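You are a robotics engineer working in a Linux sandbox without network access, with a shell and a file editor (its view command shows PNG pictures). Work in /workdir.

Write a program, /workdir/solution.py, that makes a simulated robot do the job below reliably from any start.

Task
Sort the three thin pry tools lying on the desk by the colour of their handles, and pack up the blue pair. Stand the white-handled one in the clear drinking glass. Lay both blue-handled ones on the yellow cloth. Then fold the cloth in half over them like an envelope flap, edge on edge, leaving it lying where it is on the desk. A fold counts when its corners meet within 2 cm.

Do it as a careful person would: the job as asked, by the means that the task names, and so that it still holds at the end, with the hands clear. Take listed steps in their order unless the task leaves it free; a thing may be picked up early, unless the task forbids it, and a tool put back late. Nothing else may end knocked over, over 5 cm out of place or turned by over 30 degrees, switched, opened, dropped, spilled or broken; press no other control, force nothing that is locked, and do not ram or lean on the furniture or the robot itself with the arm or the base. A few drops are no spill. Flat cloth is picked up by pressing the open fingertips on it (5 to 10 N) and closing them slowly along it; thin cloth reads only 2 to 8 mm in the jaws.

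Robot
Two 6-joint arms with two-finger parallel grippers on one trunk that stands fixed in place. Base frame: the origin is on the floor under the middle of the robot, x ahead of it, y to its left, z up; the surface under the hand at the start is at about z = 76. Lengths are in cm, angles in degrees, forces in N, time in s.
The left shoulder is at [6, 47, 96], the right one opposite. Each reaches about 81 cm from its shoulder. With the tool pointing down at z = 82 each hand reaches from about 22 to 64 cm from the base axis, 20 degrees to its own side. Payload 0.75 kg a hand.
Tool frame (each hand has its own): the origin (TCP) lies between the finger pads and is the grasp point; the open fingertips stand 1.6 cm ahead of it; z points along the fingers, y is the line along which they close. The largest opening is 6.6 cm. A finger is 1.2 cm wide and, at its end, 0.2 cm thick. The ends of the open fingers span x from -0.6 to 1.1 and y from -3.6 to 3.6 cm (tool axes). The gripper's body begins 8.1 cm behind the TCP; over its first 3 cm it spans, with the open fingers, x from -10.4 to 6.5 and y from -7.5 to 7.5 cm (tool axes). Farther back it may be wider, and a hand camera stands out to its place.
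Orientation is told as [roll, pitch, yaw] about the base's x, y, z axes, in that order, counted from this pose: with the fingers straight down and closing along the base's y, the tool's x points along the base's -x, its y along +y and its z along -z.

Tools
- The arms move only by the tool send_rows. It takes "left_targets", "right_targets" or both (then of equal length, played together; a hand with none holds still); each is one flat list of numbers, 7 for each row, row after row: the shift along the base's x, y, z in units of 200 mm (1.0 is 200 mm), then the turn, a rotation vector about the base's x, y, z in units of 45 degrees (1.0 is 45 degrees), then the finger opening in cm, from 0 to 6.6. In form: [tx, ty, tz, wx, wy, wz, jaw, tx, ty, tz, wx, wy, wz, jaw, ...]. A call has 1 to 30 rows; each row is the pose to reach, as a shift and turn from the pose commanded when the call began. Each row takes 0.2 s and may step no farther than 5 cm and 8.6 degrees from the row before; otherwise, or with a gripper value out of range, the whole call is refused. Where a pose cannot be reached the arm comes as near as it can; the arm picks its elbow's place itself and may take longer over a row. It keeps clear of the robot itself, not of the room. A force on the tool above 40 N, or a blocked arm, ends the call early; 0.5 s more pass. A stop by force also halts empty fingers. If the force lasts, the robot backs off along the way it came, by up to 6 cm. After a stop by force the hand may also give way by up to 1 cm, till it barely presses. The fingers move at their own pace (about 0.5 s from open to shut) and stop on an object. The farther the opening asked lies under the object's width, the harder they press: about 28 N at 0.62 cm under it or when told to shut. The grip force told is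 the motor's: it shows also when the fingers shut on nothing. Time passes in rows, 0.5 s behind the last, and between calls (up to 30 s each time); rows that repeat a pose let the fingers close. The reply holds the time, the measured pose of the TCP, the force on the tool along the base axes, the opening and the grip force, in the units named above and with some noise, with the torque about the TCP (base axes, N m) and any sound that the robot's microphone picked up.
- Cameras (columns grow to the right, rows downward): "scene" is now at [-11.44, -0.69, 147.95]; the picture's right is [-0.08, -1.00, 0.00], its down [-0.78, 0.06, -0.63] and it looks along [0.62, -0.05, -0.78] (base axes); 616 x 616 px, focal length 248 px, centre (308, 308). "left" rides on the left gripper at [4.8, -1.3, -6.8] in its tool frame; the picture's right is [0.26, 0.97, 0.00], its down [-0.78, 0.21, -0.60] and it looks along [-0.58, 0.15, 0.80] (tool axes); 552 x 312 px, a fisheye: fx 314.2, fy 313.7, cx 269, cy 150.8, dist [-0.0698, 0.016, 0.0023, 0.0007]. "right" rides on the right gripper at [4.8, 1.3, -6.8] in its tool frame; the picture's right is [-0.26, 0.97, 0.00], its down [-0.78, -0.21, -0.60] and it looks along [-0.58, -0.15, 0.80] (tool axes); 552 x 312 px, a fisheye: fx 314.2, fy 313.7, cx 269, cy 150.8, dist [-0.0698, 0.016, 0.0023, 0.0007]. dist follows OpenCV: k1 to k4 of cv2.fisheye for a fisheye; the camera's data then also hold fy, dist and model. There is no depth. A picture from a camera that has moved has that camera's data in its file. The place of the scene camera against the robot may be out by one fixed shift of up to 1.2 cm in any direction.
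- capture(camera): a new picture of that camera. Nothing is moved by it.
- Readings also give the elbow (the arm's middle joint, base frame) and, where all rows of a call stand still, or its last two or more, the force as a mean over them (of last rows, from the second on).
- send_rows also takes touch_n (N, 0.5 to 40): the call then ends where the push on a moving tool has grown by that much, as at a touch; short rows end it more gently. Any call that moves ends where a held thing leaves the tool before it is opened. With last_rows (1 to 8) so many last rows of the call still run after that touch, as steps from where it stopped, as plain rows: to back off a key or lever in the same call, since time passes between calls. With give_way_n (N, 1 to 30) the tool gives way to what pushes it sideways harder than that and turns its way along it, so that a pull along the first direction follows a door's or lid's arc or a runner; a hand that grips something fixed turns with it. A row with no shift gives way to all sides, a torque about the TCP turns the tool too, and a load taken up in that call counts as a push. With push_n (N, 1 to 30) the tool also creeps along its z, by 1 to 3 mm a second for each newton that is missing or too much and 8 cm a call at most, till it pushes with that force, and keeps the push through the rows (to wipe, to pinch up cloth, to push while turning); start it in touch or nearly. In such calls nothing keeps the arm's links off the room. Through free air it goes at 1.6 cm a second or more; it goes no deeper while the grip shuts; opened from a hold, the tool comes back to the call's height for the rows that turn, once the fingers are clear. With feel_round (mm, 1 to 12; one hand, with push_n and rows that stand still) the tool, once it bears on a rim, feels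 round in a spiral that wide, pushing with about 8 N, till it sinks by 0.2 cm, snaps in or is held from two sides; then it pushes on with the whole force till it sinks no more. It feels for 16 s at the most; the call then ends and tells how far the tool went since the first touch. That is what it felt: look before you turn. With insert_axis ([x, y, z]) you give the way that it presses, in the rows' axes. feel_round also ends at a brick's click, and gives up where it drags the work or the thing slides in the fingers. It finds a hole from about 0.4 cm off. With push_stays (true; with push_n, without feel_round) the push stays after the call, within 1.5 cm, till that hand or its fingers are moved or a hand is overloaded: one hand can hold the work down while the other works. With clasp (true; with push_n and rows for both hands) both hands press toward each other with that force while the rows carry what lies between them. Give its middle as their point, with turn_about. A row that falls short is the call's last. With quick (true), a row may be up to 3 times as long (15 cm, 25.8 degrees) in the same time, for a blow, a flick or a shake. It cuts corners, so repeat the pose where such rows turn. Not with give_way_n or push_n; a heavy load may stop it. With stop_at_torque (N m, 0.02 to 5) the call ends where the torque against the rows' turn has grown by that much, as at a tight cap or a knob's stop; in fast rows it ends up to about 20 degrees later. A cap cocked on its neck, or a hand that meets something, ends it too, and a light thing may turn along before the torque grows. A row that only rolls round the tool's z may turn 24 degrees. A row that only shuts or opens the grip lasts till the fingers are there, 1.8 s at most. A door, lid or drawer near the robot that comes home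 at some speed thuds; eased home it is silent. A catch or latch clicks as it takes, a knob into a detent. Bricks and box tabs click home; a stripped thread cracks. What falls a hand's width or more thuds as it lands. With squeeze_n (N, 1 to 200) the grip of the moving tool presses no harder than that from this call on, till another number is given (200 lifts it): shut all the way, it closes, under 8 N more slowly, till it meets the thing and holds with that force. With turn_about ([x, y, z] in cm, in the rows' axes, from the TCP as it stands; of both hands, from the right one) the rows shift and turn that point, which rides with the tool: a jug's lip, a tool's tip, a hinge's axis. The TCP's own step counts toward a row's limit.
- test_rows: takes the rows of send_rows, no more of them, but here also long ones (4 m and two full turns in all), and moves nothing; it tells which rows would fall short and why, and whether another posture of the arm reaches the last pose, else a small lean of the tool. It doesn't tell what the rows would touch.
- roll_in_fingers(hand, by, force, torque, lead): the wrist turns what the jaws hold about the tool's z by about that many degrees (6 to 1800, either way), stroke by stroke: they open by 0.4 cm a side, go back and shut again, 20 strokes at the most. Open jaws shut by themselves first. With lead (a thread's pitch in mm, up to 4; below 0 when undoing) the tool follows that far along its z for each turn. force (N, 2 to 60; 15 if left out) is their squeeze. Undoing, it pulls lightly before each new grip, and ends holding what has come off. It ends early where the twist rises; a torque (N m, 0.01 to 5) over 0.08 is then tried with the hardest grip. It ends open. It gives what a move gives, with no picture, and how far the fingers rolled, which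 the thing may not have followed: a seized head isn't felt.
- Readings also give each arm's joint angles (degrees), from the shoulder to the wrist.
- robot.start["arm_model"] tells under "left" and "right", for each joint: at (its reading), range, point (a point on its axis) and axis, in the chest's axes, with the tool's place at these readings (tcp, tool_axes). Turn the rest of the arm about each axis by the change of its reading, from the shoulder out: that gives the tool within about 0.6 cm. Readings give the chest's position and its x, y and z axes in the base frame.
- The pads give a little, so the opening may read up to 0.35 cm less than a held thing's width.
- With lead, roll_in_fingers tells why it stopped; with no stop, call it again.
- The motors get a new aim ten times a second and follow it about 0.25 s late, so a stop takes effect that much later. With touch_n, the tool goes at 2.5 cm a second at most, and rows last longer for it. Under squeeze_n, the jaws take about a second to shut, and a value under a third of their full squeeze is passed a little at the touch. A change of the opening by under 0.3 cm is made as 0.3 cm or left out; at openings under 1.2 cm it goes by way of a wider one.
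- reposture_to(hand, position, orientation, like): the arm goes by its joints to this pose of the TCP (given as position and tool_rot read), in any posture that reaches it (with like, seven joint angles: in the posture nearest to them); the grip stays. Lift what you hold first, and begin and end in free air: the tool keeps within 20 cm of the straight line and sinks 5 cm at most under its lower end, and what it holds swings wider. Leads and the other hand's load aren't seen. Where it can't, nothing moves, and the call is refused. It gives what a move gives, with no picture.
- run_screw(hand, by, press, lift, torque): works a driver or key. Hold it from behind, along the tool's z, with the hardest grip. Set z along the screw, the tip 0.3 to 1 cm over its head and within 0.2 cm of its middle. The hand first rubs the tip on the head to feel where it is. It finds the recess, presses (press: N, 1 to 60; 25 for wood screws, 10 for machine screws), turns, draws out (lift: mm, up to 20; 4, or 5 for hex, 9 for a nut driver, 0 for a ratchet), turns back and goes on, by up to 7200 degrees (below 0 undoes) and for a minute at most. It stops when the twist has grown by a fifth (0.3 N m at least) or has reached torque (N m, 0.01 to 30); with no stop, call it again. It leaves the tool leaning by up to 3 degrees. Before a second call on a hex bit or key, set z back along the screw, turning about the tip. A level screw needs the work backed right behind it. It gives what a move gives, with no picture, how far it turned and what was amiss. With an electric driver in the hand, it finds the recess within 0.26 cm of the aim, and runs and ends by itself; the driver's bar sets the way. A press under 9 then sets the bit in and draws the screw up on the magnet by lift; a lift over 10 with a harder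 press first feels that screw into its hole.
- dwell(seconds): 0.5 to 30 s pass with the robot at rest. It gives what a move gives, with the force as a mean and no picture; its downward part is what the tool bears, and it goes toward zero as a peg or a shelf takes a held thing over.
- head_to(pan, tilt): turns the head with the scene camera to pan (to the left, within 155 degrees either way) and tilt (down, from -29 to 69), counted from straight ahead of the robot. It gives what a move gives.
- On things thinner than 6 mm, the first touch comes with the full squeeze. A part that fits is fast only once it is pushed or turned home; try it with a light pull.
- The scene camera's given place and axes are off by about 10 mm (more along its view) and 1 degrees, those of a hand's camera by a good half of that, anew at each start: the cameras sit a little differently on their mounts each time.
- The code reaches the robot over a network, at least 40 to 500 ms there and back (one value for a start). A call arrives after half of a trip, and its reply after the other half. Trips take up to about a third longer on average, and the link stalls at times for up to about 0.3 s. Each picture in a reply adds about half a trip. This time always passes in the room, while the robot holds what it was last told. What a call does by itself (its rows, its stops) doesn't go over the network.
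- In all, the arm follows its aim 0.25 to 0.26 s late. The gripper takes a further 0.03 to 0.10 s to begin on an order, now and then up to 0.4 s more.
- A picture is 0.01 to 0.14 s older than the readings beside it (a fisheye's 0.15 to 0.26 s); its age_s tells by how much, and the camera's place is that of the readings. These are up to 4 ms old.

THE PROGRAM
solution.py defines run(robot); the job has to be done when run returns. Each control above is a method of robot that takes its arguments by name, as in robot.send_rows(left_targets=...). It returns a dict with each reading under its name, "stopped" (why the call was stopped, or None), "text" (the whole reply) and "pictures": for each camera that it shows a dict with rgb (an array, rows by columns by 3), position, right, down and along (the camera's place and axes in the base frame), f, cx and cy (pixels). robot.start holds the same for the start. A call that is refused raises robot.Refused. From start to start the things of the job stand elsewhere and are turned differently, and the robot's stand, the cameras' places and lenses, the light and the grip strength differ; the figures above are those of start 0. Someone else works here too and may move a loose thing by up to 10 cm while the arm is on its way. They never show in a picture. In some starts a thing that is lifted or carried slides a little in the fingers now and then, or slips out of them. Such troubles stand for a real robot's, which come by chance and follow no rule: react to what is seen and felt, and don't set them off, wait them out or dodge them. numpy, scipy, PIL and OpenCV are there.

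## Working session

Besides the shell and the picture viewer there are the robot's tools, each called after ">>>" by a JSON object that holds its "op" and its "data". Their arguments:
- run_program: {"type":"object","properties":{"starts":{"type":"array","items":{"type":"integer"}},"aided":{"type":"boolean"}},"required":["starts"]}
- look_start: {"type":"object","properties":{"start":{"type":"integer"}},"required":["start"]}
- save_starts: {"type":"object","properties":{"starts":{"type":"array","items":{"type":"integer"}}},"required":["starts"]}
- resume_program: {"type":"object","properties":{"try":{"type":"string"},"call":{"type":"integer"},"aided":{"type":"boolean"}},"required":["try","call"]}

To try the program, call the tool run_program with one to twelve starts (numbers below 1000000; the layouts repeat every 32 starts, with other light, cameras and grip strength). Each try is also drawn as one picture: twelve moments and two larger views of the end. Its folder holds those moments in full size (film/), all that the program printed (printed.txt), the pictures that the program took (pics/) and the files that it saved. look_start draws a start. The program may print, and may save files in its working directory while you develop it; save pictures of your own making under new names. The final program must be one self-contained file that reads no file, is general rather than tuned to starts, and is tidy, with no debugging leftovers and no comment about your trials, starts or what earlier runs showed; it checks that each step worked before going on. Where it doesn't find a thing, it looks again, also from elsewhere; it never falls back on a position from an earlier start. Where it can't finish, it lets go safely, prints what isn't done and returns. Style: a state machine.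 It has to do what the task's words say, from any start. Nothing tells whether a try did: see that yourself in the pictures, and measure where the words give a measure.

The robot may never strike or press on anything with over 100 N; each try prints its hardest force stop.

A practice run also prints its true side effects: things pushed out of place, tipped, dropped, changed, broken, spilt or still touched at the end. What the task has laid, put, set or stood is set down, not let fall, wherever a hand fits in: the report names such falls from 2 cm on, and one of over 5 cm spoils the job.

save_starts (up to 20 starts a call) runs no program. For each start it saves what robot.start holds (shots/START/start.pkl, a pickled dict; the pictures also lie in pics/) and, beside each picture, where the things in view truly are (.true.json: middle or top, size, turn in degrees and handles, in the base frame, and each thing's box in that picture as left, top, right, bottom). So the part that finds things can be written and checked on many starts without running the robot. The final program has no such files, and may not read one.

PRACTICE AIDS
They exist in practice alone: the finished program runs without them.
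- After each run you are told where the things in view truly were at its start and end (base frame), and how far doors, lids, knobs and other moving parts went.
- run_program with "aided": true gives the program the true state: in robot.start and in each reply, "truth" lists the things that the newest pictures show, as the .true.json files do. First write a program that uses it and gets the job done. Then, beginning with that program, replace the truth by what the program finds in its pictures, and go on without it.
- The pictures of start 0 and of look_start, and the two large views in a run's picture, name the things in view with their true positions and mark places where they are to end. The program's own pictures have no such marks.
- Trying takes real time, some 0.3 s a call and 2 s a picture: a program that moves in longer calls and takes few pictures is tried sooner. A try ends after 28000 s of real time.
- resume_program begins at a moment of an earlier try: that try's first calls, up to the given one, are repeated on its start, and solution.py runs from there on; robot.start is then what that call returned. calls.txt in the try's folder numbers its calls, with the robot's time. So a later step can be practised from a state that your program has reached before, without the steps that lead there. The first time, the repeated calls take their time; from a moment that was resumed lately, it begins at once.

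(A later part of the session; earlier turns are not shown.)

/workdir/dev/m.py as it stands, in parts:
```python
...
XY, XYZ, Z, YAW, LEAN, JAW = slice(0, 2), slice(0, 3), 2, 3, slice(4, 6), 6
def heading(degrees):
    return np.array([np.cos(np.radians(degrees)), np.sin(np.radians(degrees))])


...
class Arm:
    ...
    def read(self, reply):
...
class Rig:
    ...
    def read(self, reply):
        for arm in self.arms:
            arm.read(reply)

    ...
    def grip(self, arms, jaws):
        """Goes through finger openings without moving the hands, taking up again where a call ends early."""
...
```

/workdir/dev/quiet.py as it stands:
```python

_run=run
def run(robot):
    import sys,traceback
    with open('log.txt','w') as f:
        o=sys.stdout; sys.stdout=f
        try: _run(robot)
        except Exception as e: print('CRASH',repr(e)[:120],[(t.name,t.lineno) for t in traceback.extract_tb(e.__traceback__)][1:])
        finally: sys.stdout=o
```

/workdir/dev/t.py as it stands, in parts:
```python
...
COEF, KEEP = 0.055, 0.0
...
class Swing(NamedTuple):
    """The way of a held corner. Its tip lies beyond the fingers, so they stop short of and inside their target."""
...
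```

```bash
cd /workdir; ls; ls dev; cat dev/final.sh; cat dev/mk2.sh; cat dev/p.py; wc -l dev/*.py solution.py
```

```text
__pycache__
dev
pics
runs
shots
solution.py
start0
a.png
c1.py
c10.py
c11.py
c12.py
c13.py
c14.py
c15.py
c16.py
c17.py
c18.py
c19.py
c2.py
c3.py
c4.py
c5.py
c6.py
c7.py
c8.py
c9.py
cam.py
caps.py
d.py
ds.py
e1.py
e10.py
e11.py
e12.py
e13.py
e14.py
e15.py
e2.py
e3.py
e4.py
e5.py
e6.py
e7.py
e8.py
e9.py
f0.py
f1.py
f2.py
final.sh
g1.py
g2.py
h.py
lg.sh
lib0.py
lib1.py
m.py
m0.png
m1.png
m2.png
mk.sh
mk2.sh
mont.py
mont2.py
p.py
pl.py
pr.py
quiet.py
solution_029.py
solution_043.py
solution_048.py
summ.py
t.py
t1.py
t2.py
t3.py
t4.py
t5.py
t6.py
t7.py
t8.py
t9.py
t_035.py.bak
t_040.py.bak
tick
tr.py
v0.py
v1.py
v1_042.py.bak
v2.py
white.json
#!/bin/bash
cd /workdir/dev; cat m.py v0.py v1.py v2.py t.py > ../solution.py; cd ..; python3 -m py_compile solution.py
awk 'length>120{print "long",NR": "$0}' solution.py
python3 - <<'P'
import ast,re,builtins
s=open('/workdir/solution.py').read(); t=ast.parse(s)
names=set()
for n in ast.walk(t):
    if isinstance(n,(ast.FunctionDef,ast.ClassDef)): names.add(n.name)
    elif isinstance(n,ast.Name) and isinstance(n.ctx,ast.Store): names.add(n.id)
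    elif isinstance(n,ast.Attribute) and isinstance(n.ctx,ast.Store): names.add(n.attr)
    elif isinstance(n,ast.arg): names.add(n.arg)
    elif isinstance(n,ast.alias): names.add(n.asname or n.name)
loads={n.id for n in ast.walk(t) if isinstance(n,ast.Name) and isinstance(n.ctx,ast.Load)}|{n.attr for n in ast.walk(t) if isinstance(n,ast.Attribute) and isinstance(n.ctx,ast.Load)}
print('unused',sorted(names-loads)); print('undefined',sorted({n.id for n in ast.walk(t) if isinstance(n,ast.Name)}-names-set(dir(builtins))))
for f in ast.walk(t):
    if isinstance(f,ast.FunctionDef):
        st={n.id for n in ast.walk(f) if isinstance(n,ast.Name) and isinstance(n.ctx,ast.Store)}|{a.arg for a in f.args.args}
        ld={n.id for n in ast.walk(f) if isinstance(n,ast.Name) and isinstance(n.ctx,ast.Load)}
        if st-ld-{'_','self'}: print(f.name,st-ld-{'_','self'})
print(len(s.splitlines()),'lines')
P
#!/bin/bash
cd /workdir; rm -rf dev/tick; mkdir -m 777 dev/tick; cd dev; cat m.py v0.py v1.py v2.py $(for n in "$@"; do echo $n.py; done) quiet.py > ../solution.py; python3 -m py_compile ../solution.py
ONLY_FOLD=False
PAR=[dict(short2=2.05),dict(short2=2.05,KEEP=0.8),dict(short2=2.7)]
    21 dev/c1.py
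    20 dev/c10.py
     7 dev/c11.py
    16 dev/c12.py
    11 dev/c13.py
    19 dev/c14.py
    13 dev/c15.py
    20 dev/c16.py
    11 dev/c17.py
    22 dev/c18.py
    10 dev/c19.py
     9 dev/c2.py
    12 dev/c3.py
     8 dev/c4.py
    21 dev/c5.py
    10 dev/c6.py
    12 dev/c7.py
    14 dev/c8.py
    11 dev/c9.py
    24 dev/cam.py
    13 dev/caps.py
   122 dev/d.py
    23 dev/ds.py
    29 dev/e1.py
    35 dev/e10.py
    28 dev/e11.py
    28 dev/e12.py
    29 dev/e13.py
    14 dev/e14.py
    13 dev/e15.py
    17 dev/e2.py
    17 dev/e3.py
    28 dev/e4.py
    21 dev/e5.py
     7 dev/e6.py
    29 dev/e7.py
    33 dev/e8.py
    33 dev/e9.py
    43 dev/f0.py
     3 dev/f1.py
    25 dev/f2.py
   103 dev/g1.py
    91 dev/g2.py
    31 dev/h.py
    49 dev/lib0.py
   107 dev/lib1.py
   285 dev/m.py
    14 dev/mont.py
    15 dev/mont2.py
     2 dev/p.py
    13 dev/pl.py
    13 dev/pr.py
     9 dev/quiet.py
  1156 dev/solution_029.py
  1278 dev/solution_043.py
  1285 dev/solution_048.py
    21 dev/summ.py
   640 dev/t.py
    18 dev/t1.py
    44 dev/t2.py
    12 dev/t3.py
     8 dev/t4.py
    10 dev/t5.py
    12 dev/t6.py
     9 dev/t7.py
     8 dev/t8.py
    11 dev/t9.py
    14 dev/tr.py
    97 dev/v0.py
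   186 dev/v1.py
    78 dev/v2.py
  1419 solution.py
  7919 total
```

```bash
cd /workdir; cat dev/t.py
```

```text
# ---------------------------------------------------------------- the job

DESK = 76.0
CLOTH_TOP = DESK + 0.4
SKIM, LOW, CLEAR, HIGH = DESK + np.array([4.3, 6.0, 17.0, 24.0])    # heights to travel at
GRIP_FROM_BUTT = {"white": 2.7, "blue": 4.2}
PACKING_DEPTHS = (9.5, 6.5)                                 # of the blue tools, from the cloth's near edge
PINCH_JAW, PINCH_GAP, PINCH_FORCE = 3.5, 0.7, 7.0           # the outer finger starts just beyond the tip
PAD_OFFSET = 0.25                                           # of the finger pads from the TCP
COEF, KEEP = 0.055, 0.0
LEFT, RIGHT = 1, -1
SEARCH = ((2, 4), (2, 14), (12, 4), (2, -6), (-4, 4), (12, 16), (12, -10), (0, 24), (2, -20), (20, 4))


class Swing(NamedTuple):
    """The way of a held corner. Its tip lies beyond the fingers, so they stop short of and inside their target."""
    peak: float         # height of the arch
    lift: float         # extra height on the way down
    short: float
    inside: float
    turn: float         # of the hand, outward


BOTH_CORNERS = Swing(peak=13.0, lift=1.5, short=1.6, inside=1.55, turn=33.0)
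FIRST_CORNER = Swing(peak=16.0, lift=4.5, short=2.7, inside=-0.3, turn=33.0)
SECOND_CORNER = Swing(peak=12.0, lift=1.5, short=0.9, inside=1.3, turn=38.0)


class Cloth:
    """The spread cloth. Its near edge stays; its far edge is folded over onto that."""

    def __init__(self, corners):
        edges = np.roll(corners, 1, axis=0) - corners
        self.size = np.linalg.norm(edges, axis=1).mean()
        self.middle = corners.mean(axis=0)
        self.ahead = bearing(self.middle - min(corners + edges / 2, key=length))

    def vector(self, far, left):
        return far * heading(self.ahead) + left * heading(self.ahead + 90.0)

    def point(self, depth, left):
        return self.middle + self.vector(depth - self.size / 2, left)

    def place(self, point):
        """A point's depth behind the near edge and its distance to the left of the middle."""
        offset = point - self.point(0.0, 0.0)
        return offset @ heading(self.ahead), offset @ heading(self.ahead + 90.0)

    def near_corner(self, side):
        return self.point(0.0, side * self.size / 2)

    def far_corner(self, side):
        return self.point(self.size, side * self.size / 2)

    def will_cover(self, tool):
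        ends = [self.place(tool.point(along)) for along in (0.0, TOOL_LENGTH)]
        return all(1.5 < depth < self.size / 2 - 1.5 and abs(left) < self.size / 2 - 1.0 for depth, left in ends)


class Grip:
    """A hand's hold on a far corner of the cloth."""

    def __init__(self, side, corner, diagonal):
        self.side, self.corner, self.diagonal = side, corner, diagonal
        self.target = None      # the near corner that it goes to
        self.yaw_ahead = None   # the hand's yaw with the outer finger on the far side
        self.askew = 0.0        # between the jaws and the corner's diagonal
        self.inset = 0.0        # of the fingers along the far edge, to keep clear of things beside the cloth
        self.lean = 0.0         # of the hand as it pinched; a leaning hand leaves a shorter tip

    def before_target(self, cloth, swing, distance):
        """Where the fingers are to be when the corner has that distance left to go."""
        short = swing.short - COEF * self.lean
        distance = max(distance - short, 0.0)
        return (self.target + cloth.vector(short, -self.side * (swing.inside + self.inset))
                + distance * heading(bearing(self.corner - self.target)))


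class Job:
    """A state machine: each state is a method that returns the next one."""

    def __init__(self, robot):
        self.robot = robot
        self.rig = Rig(robot)
        self.todo = ["stand the white tool in the glass", "lay both blue tools on the cloth", "fold the cloth"]
        self.arm = None             # the arm that handles the tools
        self.cloth = None
        self.scene_turn = np.eye(3)
        self.tool_spot = None       # where the tools lay at first
        self.last_seen = {}         # where a tool of each colour was last seen or held
        self.picked_at = None       # the pose in which the held tool was taken
        self.glass = None
        self.leans_toward = None
        self.packed = []
        self.landed = []            # the sides whose far corner has been folded over
        self.grips = {}             # by arm
        self.after_setback = {
            **dict.fromkeys((self.raise_white, self.stand_white, self.check_white), self.pick_white),
            self.lay_blue: self.check_blue,
            **dict.fromkeys((self.pinch_corners, self.lift_corners, self.carry_flap, self.land_flap,
                             self.release_flap, self.check_fold), self.check_cloth)}

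    @property
    def swing(self):
        return BOTH_CORNERS if len(self.grips) == 2 else SECOND_CORNER if self.landed else FIRST_CORNER

    def run(self):
        state, setbacks = self.look_round, {}
        while state:
            try:
                state = state()
            except (Setback, self.robot.Refused) as trouble:
                print(f"{state.__name__}: {trouble}")
                setbacks[state] = setbacks.get(state, 0) + 1
                state = self.recover(state) if setbacks[state] < 6 else None
        self.finish()

    # ------------------------------------------------------------ states

    def look_round(self):
        """Finds the cloth, checks the cameras by it and chooses the arm for the tools."""
        self.park()
        scene = self.see_cloth()
        self.note_tool_spot(scene)
        self.arm = min(self.rig.arms, key=lambda arm: length(self.tool_spot - arm.shoulder[XY]))
        for arm in sorted(self.rig.arms, key=lambda arm: arm is self.arm):
            self.check_camera(arm)
            if arm is not self.arm:
                self.park()
        self.align_scene_camera(scene)
        return self.find_glass

    def find_glass(self):
        for view, point in self.views_round():
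            glass, share = glass_rim(view, point + self.cloth.vector(8.0, 0.0), 16.0, DESK)
            if share > 0.45 and self.cloth.place(glass)[0] < self.cloth.size and self.see_glass(glass, 24.0, 26.0):
                return self.stand_white if self.arm.holding else self.pick_white
        raise Setback("the glass is not to be seen")

    def pick_white(self):
        if self.pick("white"):
            return self.raise_white
        if self.leans_toward is None:
            raise Setback("no white tool is to be seen")
        return self.check_white     # it has been over the glass and may have slipped into it

    def raise_white(self):
        """Climbs with the tool past the glass and away from the desk's edge, so that the desk stays under it."""
        arm, cloth = self.arm, self.cloth
        inward = max(cloth.size / 2 - 2.0 - cloth.place(arm.aim[XY])[0], 0.0)
        away = np.sign(cloth.place(arm.aim[XY])[1] - cloth.place(self.tool_spot)[1])    # from the other tools
        for aside in away * np.arange(0.0, 13.0, 2.0):
            beside = arm.drawn_in(changed(arm.aim, xy=arm.aim[XY] + cloth.vector(0.0, aside)))
            top = arm.drawn_in(changed(beside, xy=beside[XY] + cloth.vector(inward, 0.0), z=CLEAR))
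            if self.clears_glass(glide(beside, top, 1.0)) and self.clears_glass(glide(arm.aim, beside, 1.0), 0.5):
                self.rig.move(arm, beside, top)
                break
        return self.stand_white

    def stand_white(self):
        """Tips the hand until the tool hangs blade down, and sets it on the bottom of the glass."""
        arm, rig = self.arm, self.rig
        if not self.see_glass(self.glass, 20.0, 18.0):
            return self.find_glass
        standing, path = self.way_into_glass()
        rig.play({arm: path})
        self.leans_toward = bearing(standing[LEAN])
        rig.steer({arm: standing[XYZ] + [0.0, 0.0, GLASS_HEIGHT + 0.5]}, 1.0, 0.3)
        try:
            rig.steer({arm: standing[XYZ]}, 0.8)
        except Blocked:
            if arm.at[Z] > standing[Z] + 3.5:
                raise
            rig.ease(arm)   # the tool hangs lower than it was taken, and is on the bottom already
        self.expect_held()
        rig.grip([arm], [1.3, 1.6, 2.0, 2.5, 3.5, 3.5])
        rig.shift(arm, [0.0, 0.0, 3.0] - 4.0 * axes_of(arm.aim)[:, 2], 1.5)
        rig.move(arm, arm.drawn_in(changed(arm.aim, z=HIGH, lean=arm.aim[LEAN] / 2, jaw=OPEN)))
        return self.check_white

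    def check_white(self):
        """The tool has to show in the glass; where it shows only faintly, it must not be on the desk either."""
        shows = 0.0
        for distance in (24.0, 19.0, 29.0):
            view = self.see_glass(self.glass, distance, 24.0)
            shows = max(shows, bar_across_rim(view, self.glass, self.leans_toward, DESK) if view else 0.0)
            if shows > 1.1:
                break
        if shows < 0.75 or shows <= 1.1 and self.find_tool("white"):
            raise Setback("the white tool is not to be seen in the glass")
        self.todo.pop(0)
        return self.pick_blue

    def pick_blue(self):
        if not self.pick("blue"):
            raise Setback("no loose blue tool is to be seen")
        return self.lay_blue

    def lay_blue(self):
        """Sets the tool down along the near edge, on the half of the cloth that stays."""
        arm, rig, cloth = self.arm, self.rig, self.cloth
        taken = [cloth.place(tool.middle)[0] for tool in self.packed]
        laid = self.packing_pose(max(PACKING_DEPTHS, key=lambda depth: min((abs(depth - other) for other in taken),
                                                                           default=depth)))
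        path = rig.route(arm, changed(laid, z=SKIM), SKIM)
        if not self.clears_glass(path):
            path = rig.route(arm, changed(laid, z=SKIM), CLEAR)
        rig.play({arm: path})
        below = Plan(rig.look(arm), laid[XY], 3.5, CLOTH_TOP, 0.1)
        if yellow(below.rgb[below.seen & ~finger(below.rgb) & (blueness(below.rgb) < 0.1)]).mean() < 0.5:
            self.park()
            self.see_cloth()
            raise Setback("the cloth is not under the tool")
        rig.steer({arm: laid[XYZ] + [0.0, 0.0, 1.2]}, 1.0, 0.3)
        rig.steer({arm: laid[XYZ]}, 0.4)
        self.expect_held()
        rig.grip([arm], [1.3, 1.6, 2.0, 2.0])
        rig.shift(arm, (0.0, 0.0, 6.0), 1.5)
        return self.check_blue

    def check_blue(self):
        arm = self.arm
        laid = self.packing_pose(np.mean(PACKING_DEPTHS))
        spot = laid[XY] + heading(laid[YAW])
        view = self.rig.look_from(arm, arm.viewpoint(np.r_[spot, CLOTH_TOP], 25.0, laid[YAW], 30.0), LOW)
        self.packed = [tool for tool in blue_tools(view, spot, 18.0, CLOTH_TOP, 0.1) if self.cloth.will_cover(tool)]
        if len(self.packed) < 2:
            return self.pick_blue
        self.todo.pop(0)
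        return self.check_cloth

    def check_cloth(self):
        """Sees how far the fold has got and chooses the corners to take: both, where both arms reach."""
        left, right = self.rig.arms
        self.grips = {}
        self.park()
        scene = self.see_scene()
        corners = find_cloth(scene, DESK)
        nearer = min(left, right, key=lambda arm: length(self.cloth.middle - arm.shoulder[XY]))
        if corners is not None and is_square(corners):
            self.cloth = cloth = Cloth(corners)
            self.landed = []
            self.grips = {arm: Grip(side, cloth.far_corner(side), cloth.ahead + 45.0 * side)
                          for arm, side in ((left, LEFT), (right, RIGHT))}
            if any(self.pinch_pose(arm, grip) is None for arm, grip in self.grips.items()):
                self.grips = {nearer: self.grips[nearer]}
                self.grips[nearer].inset = 0.7
            return self.pinch_corners
        cloth = self.cloth
        tip = trailing_corner(scene, cloth.middle, cloth.ahead, cloth.size, DESK)
        if tip is None or len(self.landed) == 2:
            return self.check_fold
        side = -self.landed[0] if self.landed else np.sign(cloth.place(tip)[1])
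        self.grips = {nearer: Grip(side, tip, cloth.ahead)}
        return self.pinch_corners

    def pinch_corners(self):
        for arm, grip in self.grips.items():
            self.pinch(arm, grip)
        return self.lift_corners

    def lift_corners(self):
        """A hand that had to turn away from the glass goes higher and inward, to get its knuckles past the rim."""
        goals = {}
        for arm, grip in self.grips.items():
            more = 0.1 * abs(grip.askew)
            back, inward = 0.8 + 0.25 * more, 0.4 * more
            goals[arm] = np.r_[arm.at[XY] - self.cloth.vector(back, grip.side * inward), DESK + 3.5 + more]
        self.rig.steer(goals, 1.0, 0.9)
        self.expect_corners()
        return self.carry_flap

    def carry_flap(self):
        """Carries the held corners over in an arch, turning the hands so that the cloth hangs untwisted."""
        cloth, swing = self.cloth, self.swing
        arches = {}
        for arm, grip in self.grips.items():
            grip.target = cloth.near_corner(grip.side)
            end = pose(grip.before_target(cloth, swing, 8.0), DESK + min(8.0 + swing.lift, swing.peak - 0.7),
                       grip.yaw_ahead - grip.side * swing.turn, cloth.vector(3.0, 0.0))
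            end[LEAN] += (1.2 * grip.side * grip.askew + KEEP * grip.lean) * heading(end[YAW])    # sets a skewed corner straight
            while arm.stretch(end) > REACH - 1.0 and length(end[LEAN]) < 30.0:
                end[LEAN] += heading(bearing(end[XY] - arm.shoulder[XY]))
            top = min(DESK + swing.peak, end[Z] + length(end[XY] - arm.at[XY]) / 2)
            arches[arm] = arch(arm.at, end, top)
        self.rig.play(arches)
        self.expect_corners()
        return self.land_flap

    def land_flap(self):
        """Draws the held corners down to the near corners, watching where those lie."""
        rig, cloth, grips, swing = self.rig, self.cloth, self.grips, self.swing
        seen = set()
        for distance, height in ((5.0, 5.0 + swing.lift), (swing.short + 0.8, 2.4 + 0.6 * swing.lift), (0.0, 2.3)):
            for arm, grip in grips.items():
                outward = cloth.ahead + 135.0 * grip.side
                found = cloth_corner(rig.look(arm), grip.target, outward, CLOTH_TOP, by_finger=False)
                if found and length(found[0] - grip.target) < (2.0 if arm in seen else 5.0):
                    grip.target = found[0]
                    seen.add(arm)
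            rig.steer({arm: np.r_[grip.before_target(cloth, swing, distance), DESK + height]
                       for arm, grip in grips.items()}, 0.7)
        self.expect_corners()
        return self.release_flap

    def release_flap(self):
        rig, grips = self.rig, self.grips
        rig.grip(grips, [0.6, 1.2, 1.8, 2.4, 3.0, 3.0])
        self.landed += [grip.side for grip in grips.values()]
< truncated lines 312-351 >
...ck * heading(yaw), height, yaw))
            if length(hover[XY] - self.cloth.middle) < self.cloth.size / 2 - 3.0:
                shift = camera_shift(self.rig.look_from(arm, hover, CLEAR), arm)
                if shift is not None:
                    arm.camera_shift = shift
                    return

    def note_tool_spot(self, scene):
        cloth = self.cloth
        blue = [tool.middle for tool in blue_tools(scene, cloth.middle, 45.0, DESK, 0.15)]
        self.tool_spot = min(blue, key=lambda middle: length(middle - cloth.middle),
                             default=cloth.point(7.0, cloth.size / 2 + 8.0))

    def align_scene_camera(self, scene):
        """Corrects the scene camera by a corner of the cloth that the hand sees from close by."""
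        cloth = self.cloth
        side = np.sign(cloth.place(self.tool_spot)[1])
        supposed = cloth.near_corner(side)
        corner, _ = self.see_corner(self.arm, supposed, cloth.ahead + 135.0 * side, cloth.ahead)
        rays = [scene.axes @ (np.r_[point, CLOTH_TOP] - scene.origin) for point in (corner, supposed)]
        turn = Rotation.from_rotvec(np.cross(*rays) / np.prod([length(ray) for ray in rays])).as_matrix()
        self.scene_turn, scene.axes = turn @ self.scene_turn, turn @ scene.axes
        self.cloth = Cloth(find_cloth(scene, DESK))
        self.note_tool_spot(scene)

    def see_corner(self, arm, near, outward, yaw):
        """Looks at a corner of the cloth from close by; where that fails, searches from higher up."""
        def look(spot, distance, off_fingers, half):
            q = arm.viewpoint(np.r_[spot, CLOTH_TOP], distance, yaw, off_fingers)
            return cloth_corner(self.rig.look_from(arm, q, CLEAR), spot, outward, CLOTH_TOP, half)

        found = look(near, 21.0, 26.0, 7.0)
        for aside in (0.0, 5.0, -5.0):
            if not found:
                rough = look(near + aside * heading(yaw + 90.0), 29.0, 32.0, 13.0)
                found = rough and (look(rough[0], 21.0, 24.0, 7.0) or rough)
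        if not found:
            raise Setback("a corner of the cloth is not to be seen")
        return found

    def views_round(self, first=None):
        """Looks from above at a likely spot, then at the tools' place and its surroundings."""
        arm = self.arm
        spots = [self.tool_spot + self.cloth.vector(*offset) for offset in SEARCH]
        for spot in spots if first is None else [first, *spots]:
            q = arm.viewpoint(np.r_[spot, DESK], 31.0, self.cloth.ahead, 23.0, 0.0 if arm.holding else OPEN)
            if arm.stretch(q) < REACH:
                yield self.rig.look_from(arm, q, CLEAR), spot

    def see_glass(self, near, distance, off_fingers):
        """Looks down into the glass until it is where the hand looks; returns that view, or None."""
        arm = self.arm
        for _ in range(4):
            yaw = bearing(near - arm.shoulder[XY])
            rim = np.r_[near, DESK + GLASS_HEIGHT]
            q = arm.viewpoint(rim, distance, yaw, off_fingers, 0.0 if arm.holding else OPEN)
            view = self.rig.look_from(arm, q, CLEAR)
            glass, share = glass_rim(view, near, 11.0, DESK)
            if share < 0.55 or self.cloth.place(glass)[0] > self.cloth.size + 2.0:
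                return None
            if length(glass - near) < 2.0:
                self.glass = glass
                return view
            near = glass
        return None

    def loose_tools(self, view, colour, near, half, least_score):
        """The tools of that colour that are not yet where they belong, the likeliest first."""
        if colour == "white":
            tools = white_tools(view, near, half, DESK)
        else:
            tools = [tool for tool in blue_tools(view, near, half, DESK, 0.1) if not self.cloth.will_cover(tool)]
            tools.sort(key=lambda tool: length(tool.middle - near))
        return [tool for tool in tools if tool.score > least_score and length(tool.middle - self.tool_spot) < 36.0
                and not behind_glass(view, tool.middle, self.glass, DESK)]

    def find_tool(self, colour):
        """Searches for a loose tool and makes sure of it from straight above, where its blade shows best."""
        arm = self.arm
        for view, spot in self.views_round(self.last_seen.pop(colour, None)):
            for rough in self.loose_tools(view, colour, spot, 22.0, 0.45)[:2]:
                radial = bearing(rough.middle - arm.shoulder[XY])
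                yaw = min(rough.yaw, rough.yaw + 180.0, key=lambda yaw: abs(wrap(yaw - radial)))
                above = self.rig.look_from(arm, arm.viewpoint(np.r_[rough.middle, DESK], 23.0, yaw, 33.0), CLEAR)
                for tool in self.loose_tools(above, colour, rough.middle, 14.0, 0.6):
                    return tool
        return None

    # ------------------------------------------------------------ handling

    def park(self):
        paths = {}
        for arm in self.rig.arms:
            spot = arm.shoulder[XY] + 30.0 * heading(-30.0 * np.sign(arm.shoulder[1]))
            paths[arm] = self.rig.route(arm, pose(spot, HIGH + 3.0, 0.0, jaw=0.0 if arm.holding else OPEN), HIGH)
        self.rig.play(paths)

    def pick(self, colour):
        """Finds a tool, comes down on its handle while watching that it stays, and lifts it. False: none is seen."""
        arm, rig = self.arm, self.rig
        tool = self.find_tool(colour)
        if tool is None:
            return False
        self.last_seen[colour] = tool.middle
        q = self.grasp_pose(tool.point(GRIP_FROM_BUTT[colour]), tool.yaw)
        rig.move(arm, arm.drawn_in(changed(q, z=arm.aim[Z])), changed(q, z=LOW), step=2.0)
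        for height, allowed in ((4.2, 2.8), (2.0, 0.8)):
            handle = tool.point(GRIP_FROM_BUTT[colour])
            if height < 3.0:
                rig.move(arm, changed(arm.aim, yaw=arm.aim[YAW] + wrap(tool.yaw - arm.at[YAW])))
            rig.steer({arm: np.r_[handle, DESK + height]}, 1.0, 0.3)
            same = [seen for seen in self.loose_tools(rig.look(arm), colour, tool.middle, 10.0, 0.5)
                    if length(seen.middle - tool.middle) < allowed and abs(wrap(seen.yaw - tool.yaw)) < 10.0]
            if not same:
                raise Setback(f"the {colour} tool is not where it was")
            tool = same[0]
        rig.grip([arm], [2.2])
        rig.press(arm, np.r_[tool.point(GRIP_FROM_BUTT[colour]), DESK], 3.5)
        self.picked_at = changed(arm.aim, xy=arm.at[XY], z=arm.at[Z])
        rig.ease(arm)
        rig.grip([arm], [1.7, 1.2, 0.0, 0.0, 0.0, 0.0])
        self.expect_held()
        rig.shift(arm, (0.0, 0.0, 4.0), 1.0)
        self.expect_held()
        del self.last_seen[colour]
        return True

    def grasp_pose(self, handle, yaw):
        """Fingers astride a handle, leaning along it as far as it takes to be in reach and clear of the glass."""
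        def room(q):
            points = tcp_of(q) + HAND_OUTLINE @ axes_of(q).T
            beside = np.linalg.norm(points[:, XY] - self.glass, axis=1) - GLASS_RADIUS
            return min(np.maximum(beside, points[:, Z] - DESK - GLASS_HEIGHT).min(), 1.7)

        poses = [pose(handle, DESK, yaw, lean * heading(yaw), 4.0) for lean in (*range(0, 37, 6), -6, -12, -18)]
        poses = [q for q in poses if self.arm.stretch(q) < REACH - 1.5]
        if not poses:
            raise Setback("the tool is out of reach")
        return self.arm.unwound(max(poses, key=room))

    @property
    def grasp_lean(self):
        return self.picked_at[LEAN] @ heading(self.picked_at[YAW])

    def clears_glass(self, path, margin=2.0):
        """Whether a tool that is carried level along the path keeps over the glass or beside it."""
        return all(length(q[XY] + along * heading(q[YAW]) - self.glass) > GLASS_RADIUS + margin
                   for q in path if q[Z] < CLEAR - 3.0 for along in (0.0, 3.5, 7.0, 10.0))

    def expect_held(self):
        if not 0.3 < self.arm.gap < 1.6:
            raise Setback("the tool is not in the fingers")

    def expect_corners(self):
        if not all(arm.holding for arm in self.grips):
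            raise Setback("a corner of the cloth is not in the fingers")

    def packing_pose(self, depth):
        """The pose that lays the held tool at that depth of the cloth, as near its middle as the arm reaches."""
        arm, cloth = self.arm, self.cloth
        side = np.sign(cloth.place(arm.shoulder[XY])[1])
        yaw = cloth.ahead - 90.0 * side
        for left in side * np.arange(2.5, 10.0, 0.5):
            q = pose(cloth.point(depth, left), self.picked_at[Z] + 0.7, yaw, self.grasp_lean * heading(yaw), 0.0)
            if arm.stretch(q) < REACH - 1.0:
                break
        return q

    def way_into_glass(self):
        """The pose in which the held tool stands in the glass, and a path to a point above that."""
        arm = self.arm
        tip = np.r_[(TOOL_LENGTH - GRIP_FROM_BUTT["white"]) * heading(self.picked_at[YAW]), TOOL_RADIUS]
        tip = axes_of(self.picked_at).T @ tip
        for toward in self.cloth.ahead + np.array([90.0, 75.0, 60.0, 45.0, 30.0, 15.0, 0.0, -30.0, -60.0, -90.0]):
            standing = pose((0.0, 0.0), 0.0, toward + 180.0, (68.0 - self.grasp_lean) * heading(toward), 0.0)
            foot = np.r_[self.glass - 1.2 * heading(toward), DESK + GLASS_FLOOR + 0.3]
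            standing[XYZ] = foot - axes_of(standing) @ tip
            standing = arm.unwound(standing)
            above = changed(standing, z=standing[Z] + GLASS_HEIGHT + 3.0)
            path = self.rig.route(arm, above, above[Z])
            if arm.stretch(standing) < REACH - 2.0 and self.rig.can_follow(arm, path + glide(above, standing)):
                return standing, path
        raise Setback("the hand cannot get to the glass")

    def pinch_pose(self, arm, grip):
        """Fingers astride a corner, about along its diagonal, in reach and clear of the glass; or None."""
        for turn in sorted(np.arange(-36.0, 37.0, 4.0), key=abs):
            outward = grip.diagonal + turn
            yaw = min(outward + 90.0, outward - 90.0,
                      key=lambda yaw: abs(wrap(yaw - bearing(grip.corner - arm.shoulder[XY]))))
            spot = grip.corner + (PINCH_GAP - PINCH_JAW / 2) * heading(outward) + PAD_OFFSET * heading(yaw)
            poses = (pose(spot, CLOTH_TOP, yaw, lean * heading(yaw), PINCH_JAW) for lean in range(28))
            q = next((q for q in poses if arm.stretch(q) < REACH - 0.5), None)
            if q is not None and length((tcp_of(q) + axes_of(q) @ arm.eye)[XY] - self.glass) > GLASS_RADIUS + 2.3:
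                return arm.unwound(q)
        return None

    def pinch(self, arm, grip):
        """Slides a far corner against the outer finger, so that its tip rises into the jaws."""
        rig = self.rig
        grip.corner, points = self.see_corner(arm, grip.corner, grip.diagonal, bearing(grip.corner - arm.shoulder[XY]))
        if len(self.grips) == 1 and abs(wrap(points - grip.diagonal)) > 12.0:
            grip.diagonal = points
        q = self.pinch_pose(arm, grip)
        if q is None:
            raise Setback("a far corner of the cloth is out of reach")
        rig.move(arm, *(arm.drawn_in(changed(q, z=z, jaw=2.6)) for z in (arm.aim[Z], LOW + 1.0)), step=2.0)
        offset = q[XY] - grip.corner
        while True:
            try:
                self.come_down_on(arm, grip, offset + grip.inset * self.cloth.vector(0.35, -grip.side))
                break
            except Blocked:
                rig.move(arm, changed(arm.aim, z=arm.aim[Z] + 3.0, jaw=2.6), step=1.0)
                grip.inset += 0.7
                if grip.inset > 2.5:
                    raise
        rig.grip([arm], [*np.arange(PINCH_JAW - 0.4, 1.1, -0.4), 0.0, 0.0, 0.0, 0.0])
        if not arm.holding:
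            raise Setback("the fingers missed the cloth")
        outward = q[YAW] + 90.0 * np.sign(wrap(grip.diagonal - q[YAW]))
        grip.yaw_ahead = q[YAW] + wrap(self.cloth.ahead - outward)
        grip.askew = wrap(outward - grip.diagonal)
        grip.lean = length(q[LEAN])

    def come_down_on(self, arm, grip, offset):
        """Brings the open fingertips to bear at an offset from the corner, looking at it on the way."""
        rig = self.rig
        for height in (3.4, 1.6):
            rig.steer({arm: np.r_[grip.corner + offset, CLOTH_TOP + height]}, 1.0 if height > 3.0 else 0.6, 0.25)
            found = cloth_corner(rig.look(arm), grip.corner, grip.diagonal, CLOTH_TOP, 3.5)
            if found:
                grip.corner = found[0]
            rig.steer({arm: np.r_[grip.corner + offset, CLOTH_TOP + height]}, 0.6)
        rig.grip([arm], [PINCH_JAW])
        rig.press(arm, np.r_[grip.corner + offset, CLOTH_TOP], PINCH_FORCE)

    # ------------------------------------------------------------ setbacks

    def recover(self, state):
        """Gets the hands clear after a setback and tells where to go on."""
        try:
            if state in (self.carry_flap, self.land_flap):
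                empty = [arm for arm in self.grips if not arm.holding]
                if len(empty) < len(self.grips):
                    for arm in empty:
                        del self.grips[arm]
                        self.rig.grip([arm], [3.0])
                        self.rise(arm)
                    return state
            if state in (self.raise_white, self.stand_white, self.lay_blue, self.find_glass) and self.arm.holding:
                self.rise(self.arm)
                return state
            self.let_go()
        except (Setback, self.robot.Refused) as trouble:
            print(f"recovering: {trouble}")
        return self.after_setback.get(state, state)

    def rise(self, arm):
        if arm.at[Z] < CLEAR:
            self.rig.move(arm, arm.drawn_in(changed(arm.aim, z=arm.aim[Z] + CLEAR - arm.at[Z])), step=1.5)

    def let_go(self):
        for arm in self.rig.arms:
            if arm.aim[JAW] == 0.0:
                self.rig.grip([arm], [1.3, 2.0, 3.0, 3.0])
            self.rise(arm)

    def finish(self):
        try:
            if self.arm and self.arm.holding and not self.grips:
                self.rig.travel(self.arm, changed(self.picked_at, z=LOW, jaw=0.0), CLEAR)
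                self.rig.steer({self.arm: self.picked_at[XYZ] + [0.0, 0.0, 0.4]})
            self.let_go()
            self.park()
        except (Setback, self.robot.Refused) as trouble:
            print(f"parking: {trouble}")
        print("Not done: " + "; ".join(self.todo) if self.todo else "Done.")


def arch(start, end, top, rows=34):
    """Poses from start to end along an arch whose top has the given height."""
    rise, fall = max(top - start[Z], 0.1), max(top - end[Z], 0.1)
    middle = rise ** (2 / 3) / (rise ** (2 / 3) + fall ** (2 / 3))
    return [changed(start + u * (end - start), z=top - rise * abs(u / middle - 1.0) ** 1.5, jaw=0.0)
            for u in np.linspace(0.0, 1.0, rows + 1)[1:]]


def run(robot):
    Job(robot).run()
```

```bash
cd /workdir; cat dev/m.py dev/v0.py dev/v1.py dev/v2.py dev/t.py > /tmp/cur.py; diff dev/solution_048.py /tmp/cur.py; sed -n 305,355p dev/t.py; cat dev/lg.sh; cat dev/d.py
```

```text
657a658
> COEF, KEEP = 0.055, 0.0
720c721
<         short = swing.short - 0.036 * self.lean
---
>         short = swing.short - COEF * self.lean
928c929
<             end[LEAN] += 1.2 * grip.side * grip.askew * heading(end[YAW])    # sets a skewed corner straight
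---
>             end[LEAN] += (1.2 * grip.side * grip.askew + KEEP * grip.lean) * heading(end[YAW])    # sets a skewed corner straight
        self.expect_corners()
        return self.release_flap

    def release_flap(self):
        rig, grips = self.rig, self.grips
        rig.grip(grips, [0.6, 1.2, 1.8, 2.4, 3.0, 3.0])
        self.landed += [grip.side for grip in grips.values()]
        rig.play({arm: glide(arm.aim, arm.drawn_in(changed(arm.aim, z=arm.aim[Z] + 8.0)), 1.0) for arm in grips})
        return self.check_cloth

    def check_fold(self):
        if not self.landed:
            self.see_cloth()
            raise Setback("the cloth is not as it was")
        if len(self.landed) == 2 and is_folded(self.see_scene(), self.cloth.size, DESK):
            self.todo.pop(0)
        return None

    # ------------------------------------------------------------ looking

    def see_scene(self):
        return View(self.robot.capture(camera="scene")["pictures"]["scene"], turn=self.scene_turn)

    def see_cloth(self):
        """Turns the head to the spread cloth and notes where it lies."""
        for pan in (None, 0.0, -40.0, 40.0, -80.0, 80.0):
            if pan is not None:
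                self.robot.head_to(pan=pan, tilt=50.0)
            scene = self.see_scene()
            corners = find_cloth(scene, DESK)
            if corners is None:
                continue
            sight = np.r_[corners.mean(axis=0), DESK] - scene.origin
            if sight @ scene.axes[2] < 0.998 * length(sight):
                self.robot.head_to(pan=bearing(sight), tilt=bearing([length(sight[XY]), -sight[Z]]))
                scene = self.see_scene()
                corners = find_cloth(scene, DESK)
            if corners is not None:
                self.cloth = Cloth(corners)
                return scene
        raise Setback("the cloth is not to be seen")

    def check_camera(self, arm):
        """Measures where a hand's camera sits, with the fingertips against the bright cloth."""
        yaw = bearing(self.cloth.middle - arm.shoulder[XY])
        for back, height in ((6.0, LOW + 1.0), (9.0, LOW), (4.0, LOW - 2.0)):
            hover = arm.drawn_in(pose(self.cloth.middle - back * heading(yaw), height, yaw))
            if length(hover[XY] - self.cloth.middle) < self.cloth.size / 2 - 3.0:
                shift = camera_shift(self.rig.look_from(arm, hover, CLEAR), arm)
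                if shift is not None:
                    arm.camera_shift = shift
#!/bin/bash
for d in /workdir/runs/$1_*; do echo "$(basename $d | cut -c10-): $(cat $d/log.txt | uniq -c | sed "s#^ *1 ##" | cut -c1-600 | sed 's/ (the readings are.*//; s/; the commanded pose.*//; s/, approached as far.*//; s/the force on the tool passed its limit//' | tr '\n' ' ' | tr -s ' ' | sed 's/\[ /[/g; s/ \]/]/g')"; done | sort -k2 -n

import pickle, os, sys
np.set_printoptions(precision=1, suppress=True, linewidth=200)
def ticket(kind):
    for i in range(100):
        try: os.mkdir(f'/workdir/dev/tick/{kind}{i}'); return i
        except FileExistsError: pass
class Spy:
    def __init__(s,r): s.r=r; s.start=r.start; s.Refused=r.Refused; s.last=r.start; s.n=0; s.job=None; s.truth=None
    def __getattr__(s,k): return getattr(s.r,k)
    def send_rows(s,**k): s.last=s.r.send_rows(**k); return s.last
    def capture(s,camera):
        r=s.r.capture(camera=camera); f=sys._getframe(1)
        while f.f_code.co_name in('look','look_from','see_scene','<genexpr>','<dictcomp>'): f=f.f_back
        s.truth=r.get('truth')
        pickle.dump({**s.last,**r,'cal':{a.side:a.camera_shift for a in s.job.rig.arms}},open(f"cap_{s.n:02d}_{f.f_code.co_name.replace('_','')}_{camera}.pkl",'wb')); s.n+=1
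        return r
def report(job,tag):
    job.robot.capture(camera='scene'); T=job.robot.truth
    if not T: return
    for t in T:
        if 'cloth' in t['name']:
            c=np.array(t['own_corners']); f=job.cloth.ahead; E=np.array([[*heading(f),0],[*heading(f+90),0],[0,0,1]])
            if tag=='pinched': print(*[f'g{a.gap}/{g.askew:.0f}/{g.inset:.1f}' for a,g in job.grips.items()],end=' '); job.c0=getattr(job,'c0',np.array([t for t in job.robot.start['truth'] if 'cloth' in t['name']][0]['own_corners']) if any('cloth' in t['name'] for t in job.robot.start['truth']) else c)
            elif tag=='arch': print('arch',np.array([(E@(c[k]-job.c0[k]))[0] for k in (0,1)]),end=' ')
            elif tag=='held': print(tag,E@(c[3]-c[0]),E@(c[2]-c[1]),'tip',*[(E@(c[3 if g.side>0 else 2]-a.at[XYZ]))[:2] for a,g in job.grips.items()],end=' ')
            else: print(tag,E@(c[3]-c[0]),E@(c[2]-c[1]),round(length(c[3]-c[0]),1),round(length(c[2]-c[1]),1),'drag',(E@(c[0]-job.c0[0]))[:2],(E@(c[1]-job.c0[1]))[:2],end=' ')
def hook(name,after):
    old=getattr(Job,name)
    def new(self,*a):
        r=old(self,*a); after(self); return r
    new.__name__=name; setattr(Job,name,new)
_pinch=Job.pinch
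def pinched(self,arm,grip): _pinch(self,arm,grip); self.robot.capture(camera=arm.side)
Job.pinch=pinched
hook('pinch_corners',lambda j:report(j,'pinched'))
hook('carry_flap',lambda j:report(j,'arch'))
hook('land_flap',lambda j:report(j,'held'))
hook('release_flap',lambda j:report(j,'LAID'))
_press=Rig.press
def press(self,arm,spot,force):
    L=[]; sh=self.shift
    def shift(a,by,**k): sh(a,by,**k); L.append(np.r_[a.at[XYZ]-spot,a.lag[Z],a.force])
    self.shift=shift
    try:
        _press(self,arm,spot,force)
        if force>5: self.robot.capture(camera=arm.side)
    finally:
        del self.shift; open('press.txt','a').write(f'{arm.side} {spot} yaw {arm.aim[YAW]:.0f} lean {length(arm.aim[LEAN]):.0f}\n'+np.array2string(np.array(L),precision=2)+'\n')
Rig.press=press
_ease=Rig.ease
def ease(self,arm):
    z=arm.at[Z]; _ease(self,arm); self.ez=z
Rig.ease=ease
_exp=Job.expect_held
def exp(self):
    _exp(self)
Job.expect_held=exp
_steer=Rig.steer
def steer(self,goals,*a):
    pl=self.play
    def play(p): pl(p); self.fmax=max(getattr(self,'fmax',0),*[a.force[2] for a in p])
    self.play=play
    try: _steer(self,goals,*a)
    finally: del self.play
Rig.steer=steer
hook('finish',lambda j:print('fmax',getattr(j.rig,'fmax',0)))
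def aligned(j):
    T=[np.array(t['own_corners']) for t in j.robot.start.get('truth') or [] if 'cloth' in t['name']]
    if T: c=j.cloth; print('al',round(np.degrees(Rotation.from_matrix(j.scene_turn).magnitude()),1),round(max(length(T[0][k,:2]-q) for k,q in enumerate((c.near_corner(1),c.near_corner(-1),c.far_corner(-1),c.far_corner(1)))),1),end=' ')
hook('align_scene_camera',aligned)
_gp=Job.grasp_pose
def gp(self,h,y):
    q=_gp(self,h,y)
    if length(q[LEAN])>1: print(f'lean{q[LEAN]@heading(y):.0f}',end=' ')
    return q
Job.grasp_pose=gp
SLIP=None; PRE=None
_play=Rig.play
def play(self,paths):
    "dev only: lets go at a given row of a given state"
    global SLIP
    if SLIP:
        f=sys._getframe(1); names=[]
        while f: names.append(f.f_code.co_name); f=f.f_back
        if SLIP[0] in names:
            n=max(len(p) for p in paths.values())
            if n<=SLIP[1]: SLIP=(SLIP[0],SLIP[1]-n,*SLIP[2:])
            else:
                k=SLIP[1]; arm=next(a for a in paths if len(SLIP)<3 or a.side==SLIP[2]); SLIP=None
                if k: _play(self,{a:p[:k] for a,p in paths.items()})
                _play(self,{arm:[changed(arm.aim,jaw=j) for j in (1.6,1.6,1.6,0.,0.,0.,0.)]})
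                for a in paths: a.aim=a.at.copy()
                print('z',round(arm.at[Z]-DESK),end=' '); raise Setback('SIM SLIP')
    _play(self,paths)
Rig.play=play
_fg=Job.find_glass
def find_glass(self):
    "dev only: first puts a tool somewhere else"
    global PRE
    r=_fg(self)
    if PRE:
        colour,rel,far,left,yaw=PRE; arm,rig=self.arm,self.rig
        self.pick(colour); PRE=None; yaw+=self.cloth.ahead
        xy=(self.glass if rel=='glass' else self.picked_at[XY])+self.cloth.vector(far,left)
        q=pose(xy,self.picked_at[Z]+0.2,yaw,jaw=0.0); l=0
        while arm.stretch(q)>REACH and l<30: l+=3; q[LEAN]=l*heading(yaw)
        if rel=='glass': q[LEAN]=8*heading(yaw)
        rig.travel(arm,changed(q,z=LOW+3),CLEAR); rig.steer({arm:q[XYZ]+[0,0,1.9*length(q[LEAN])/10]},0.6); rig.grip([arm],[1.3,1.6,2.,2.]); rig.shift(arm,(0,0,10.),1.5); print('PRE',end=' ')
    return r
Job.find_glass=find_glass
STOP=None
PARA=[{}]; PAR=[{}]; PAR1=[{}]; ONLY_FOLD=False
def run(robot):
    one=robot.start['head pan, tilt'][0]<-25 or robot.start['right_position'][1]<-30; ask=any('glass' in t['name'] and '49.1, 15.3' in str(t) for t in robot.start.get('truth') or []); k=ticket('one' if one else 'ask' if ask else 'two'); P=PAR1 if one else PARA if ask else PAR; p=P[k%len(P)]; print(k,' '.join(f'{a}={b}' for a,b in p.items()))
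    for key,v in p.items():
        if key[-1] in '012': n=['SECOND_CORNER','FIRST_CORNER','BOTH_CORNERS'][int(key[-1])]; globals()[n]=globals()[n]._replace(**{key[:-1]:v})
        else: globals()[key]=v
    spy=Spy(robot); job=Job(spy); spy.job=job
    if ONLY_FOLD: job.pick_white=job.check_cloth; job.todo=job.todo[2:]
    if STOP: setattr(job,STOP,None)
    job.run()
```

```bash
cd /workdir; cp dev/t.py dev/t_049.py.bak; python3 - <<'P'
p='/workdir/dev/t.py'; s=open(p).read()
s=s.replace("COEF, KEEP = 0.055, 0.0\n","")
s=s.replace("swing.short - COEF * self.lean","swing.short - 0.055 * self.lean")
s=s.replace("BOTH_CORNERS = Swing(peak=13.0, lift=1.5, short=1.6,","BOTH_CORNERS = Swing(peak=13.0, lift=1.5, short=2.05,")
old="""            end[LEAN] += (1.2 * grip.side * grip.askew + KEEP * grip.lean) * heading(end[YAW])    # sets a skewed corner straight
"""
new="""            tilt = 1.2 * grip.side * grip.askew + 0.8 * grip.lean     # sets a corner that was taken askew straight
            end[LEAN] += min(tilt, 32.0) * heading(end[YAW])
"""
assert old in s
s=s.replace(old,new)
open(p,'w').write(s)
P
cat > dev/p.py <<'P'
ONLY_FOLD=False
PAR=[{}]
P
bash dev/mk2.sh t d p; echo ok
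```

```text
ok
```

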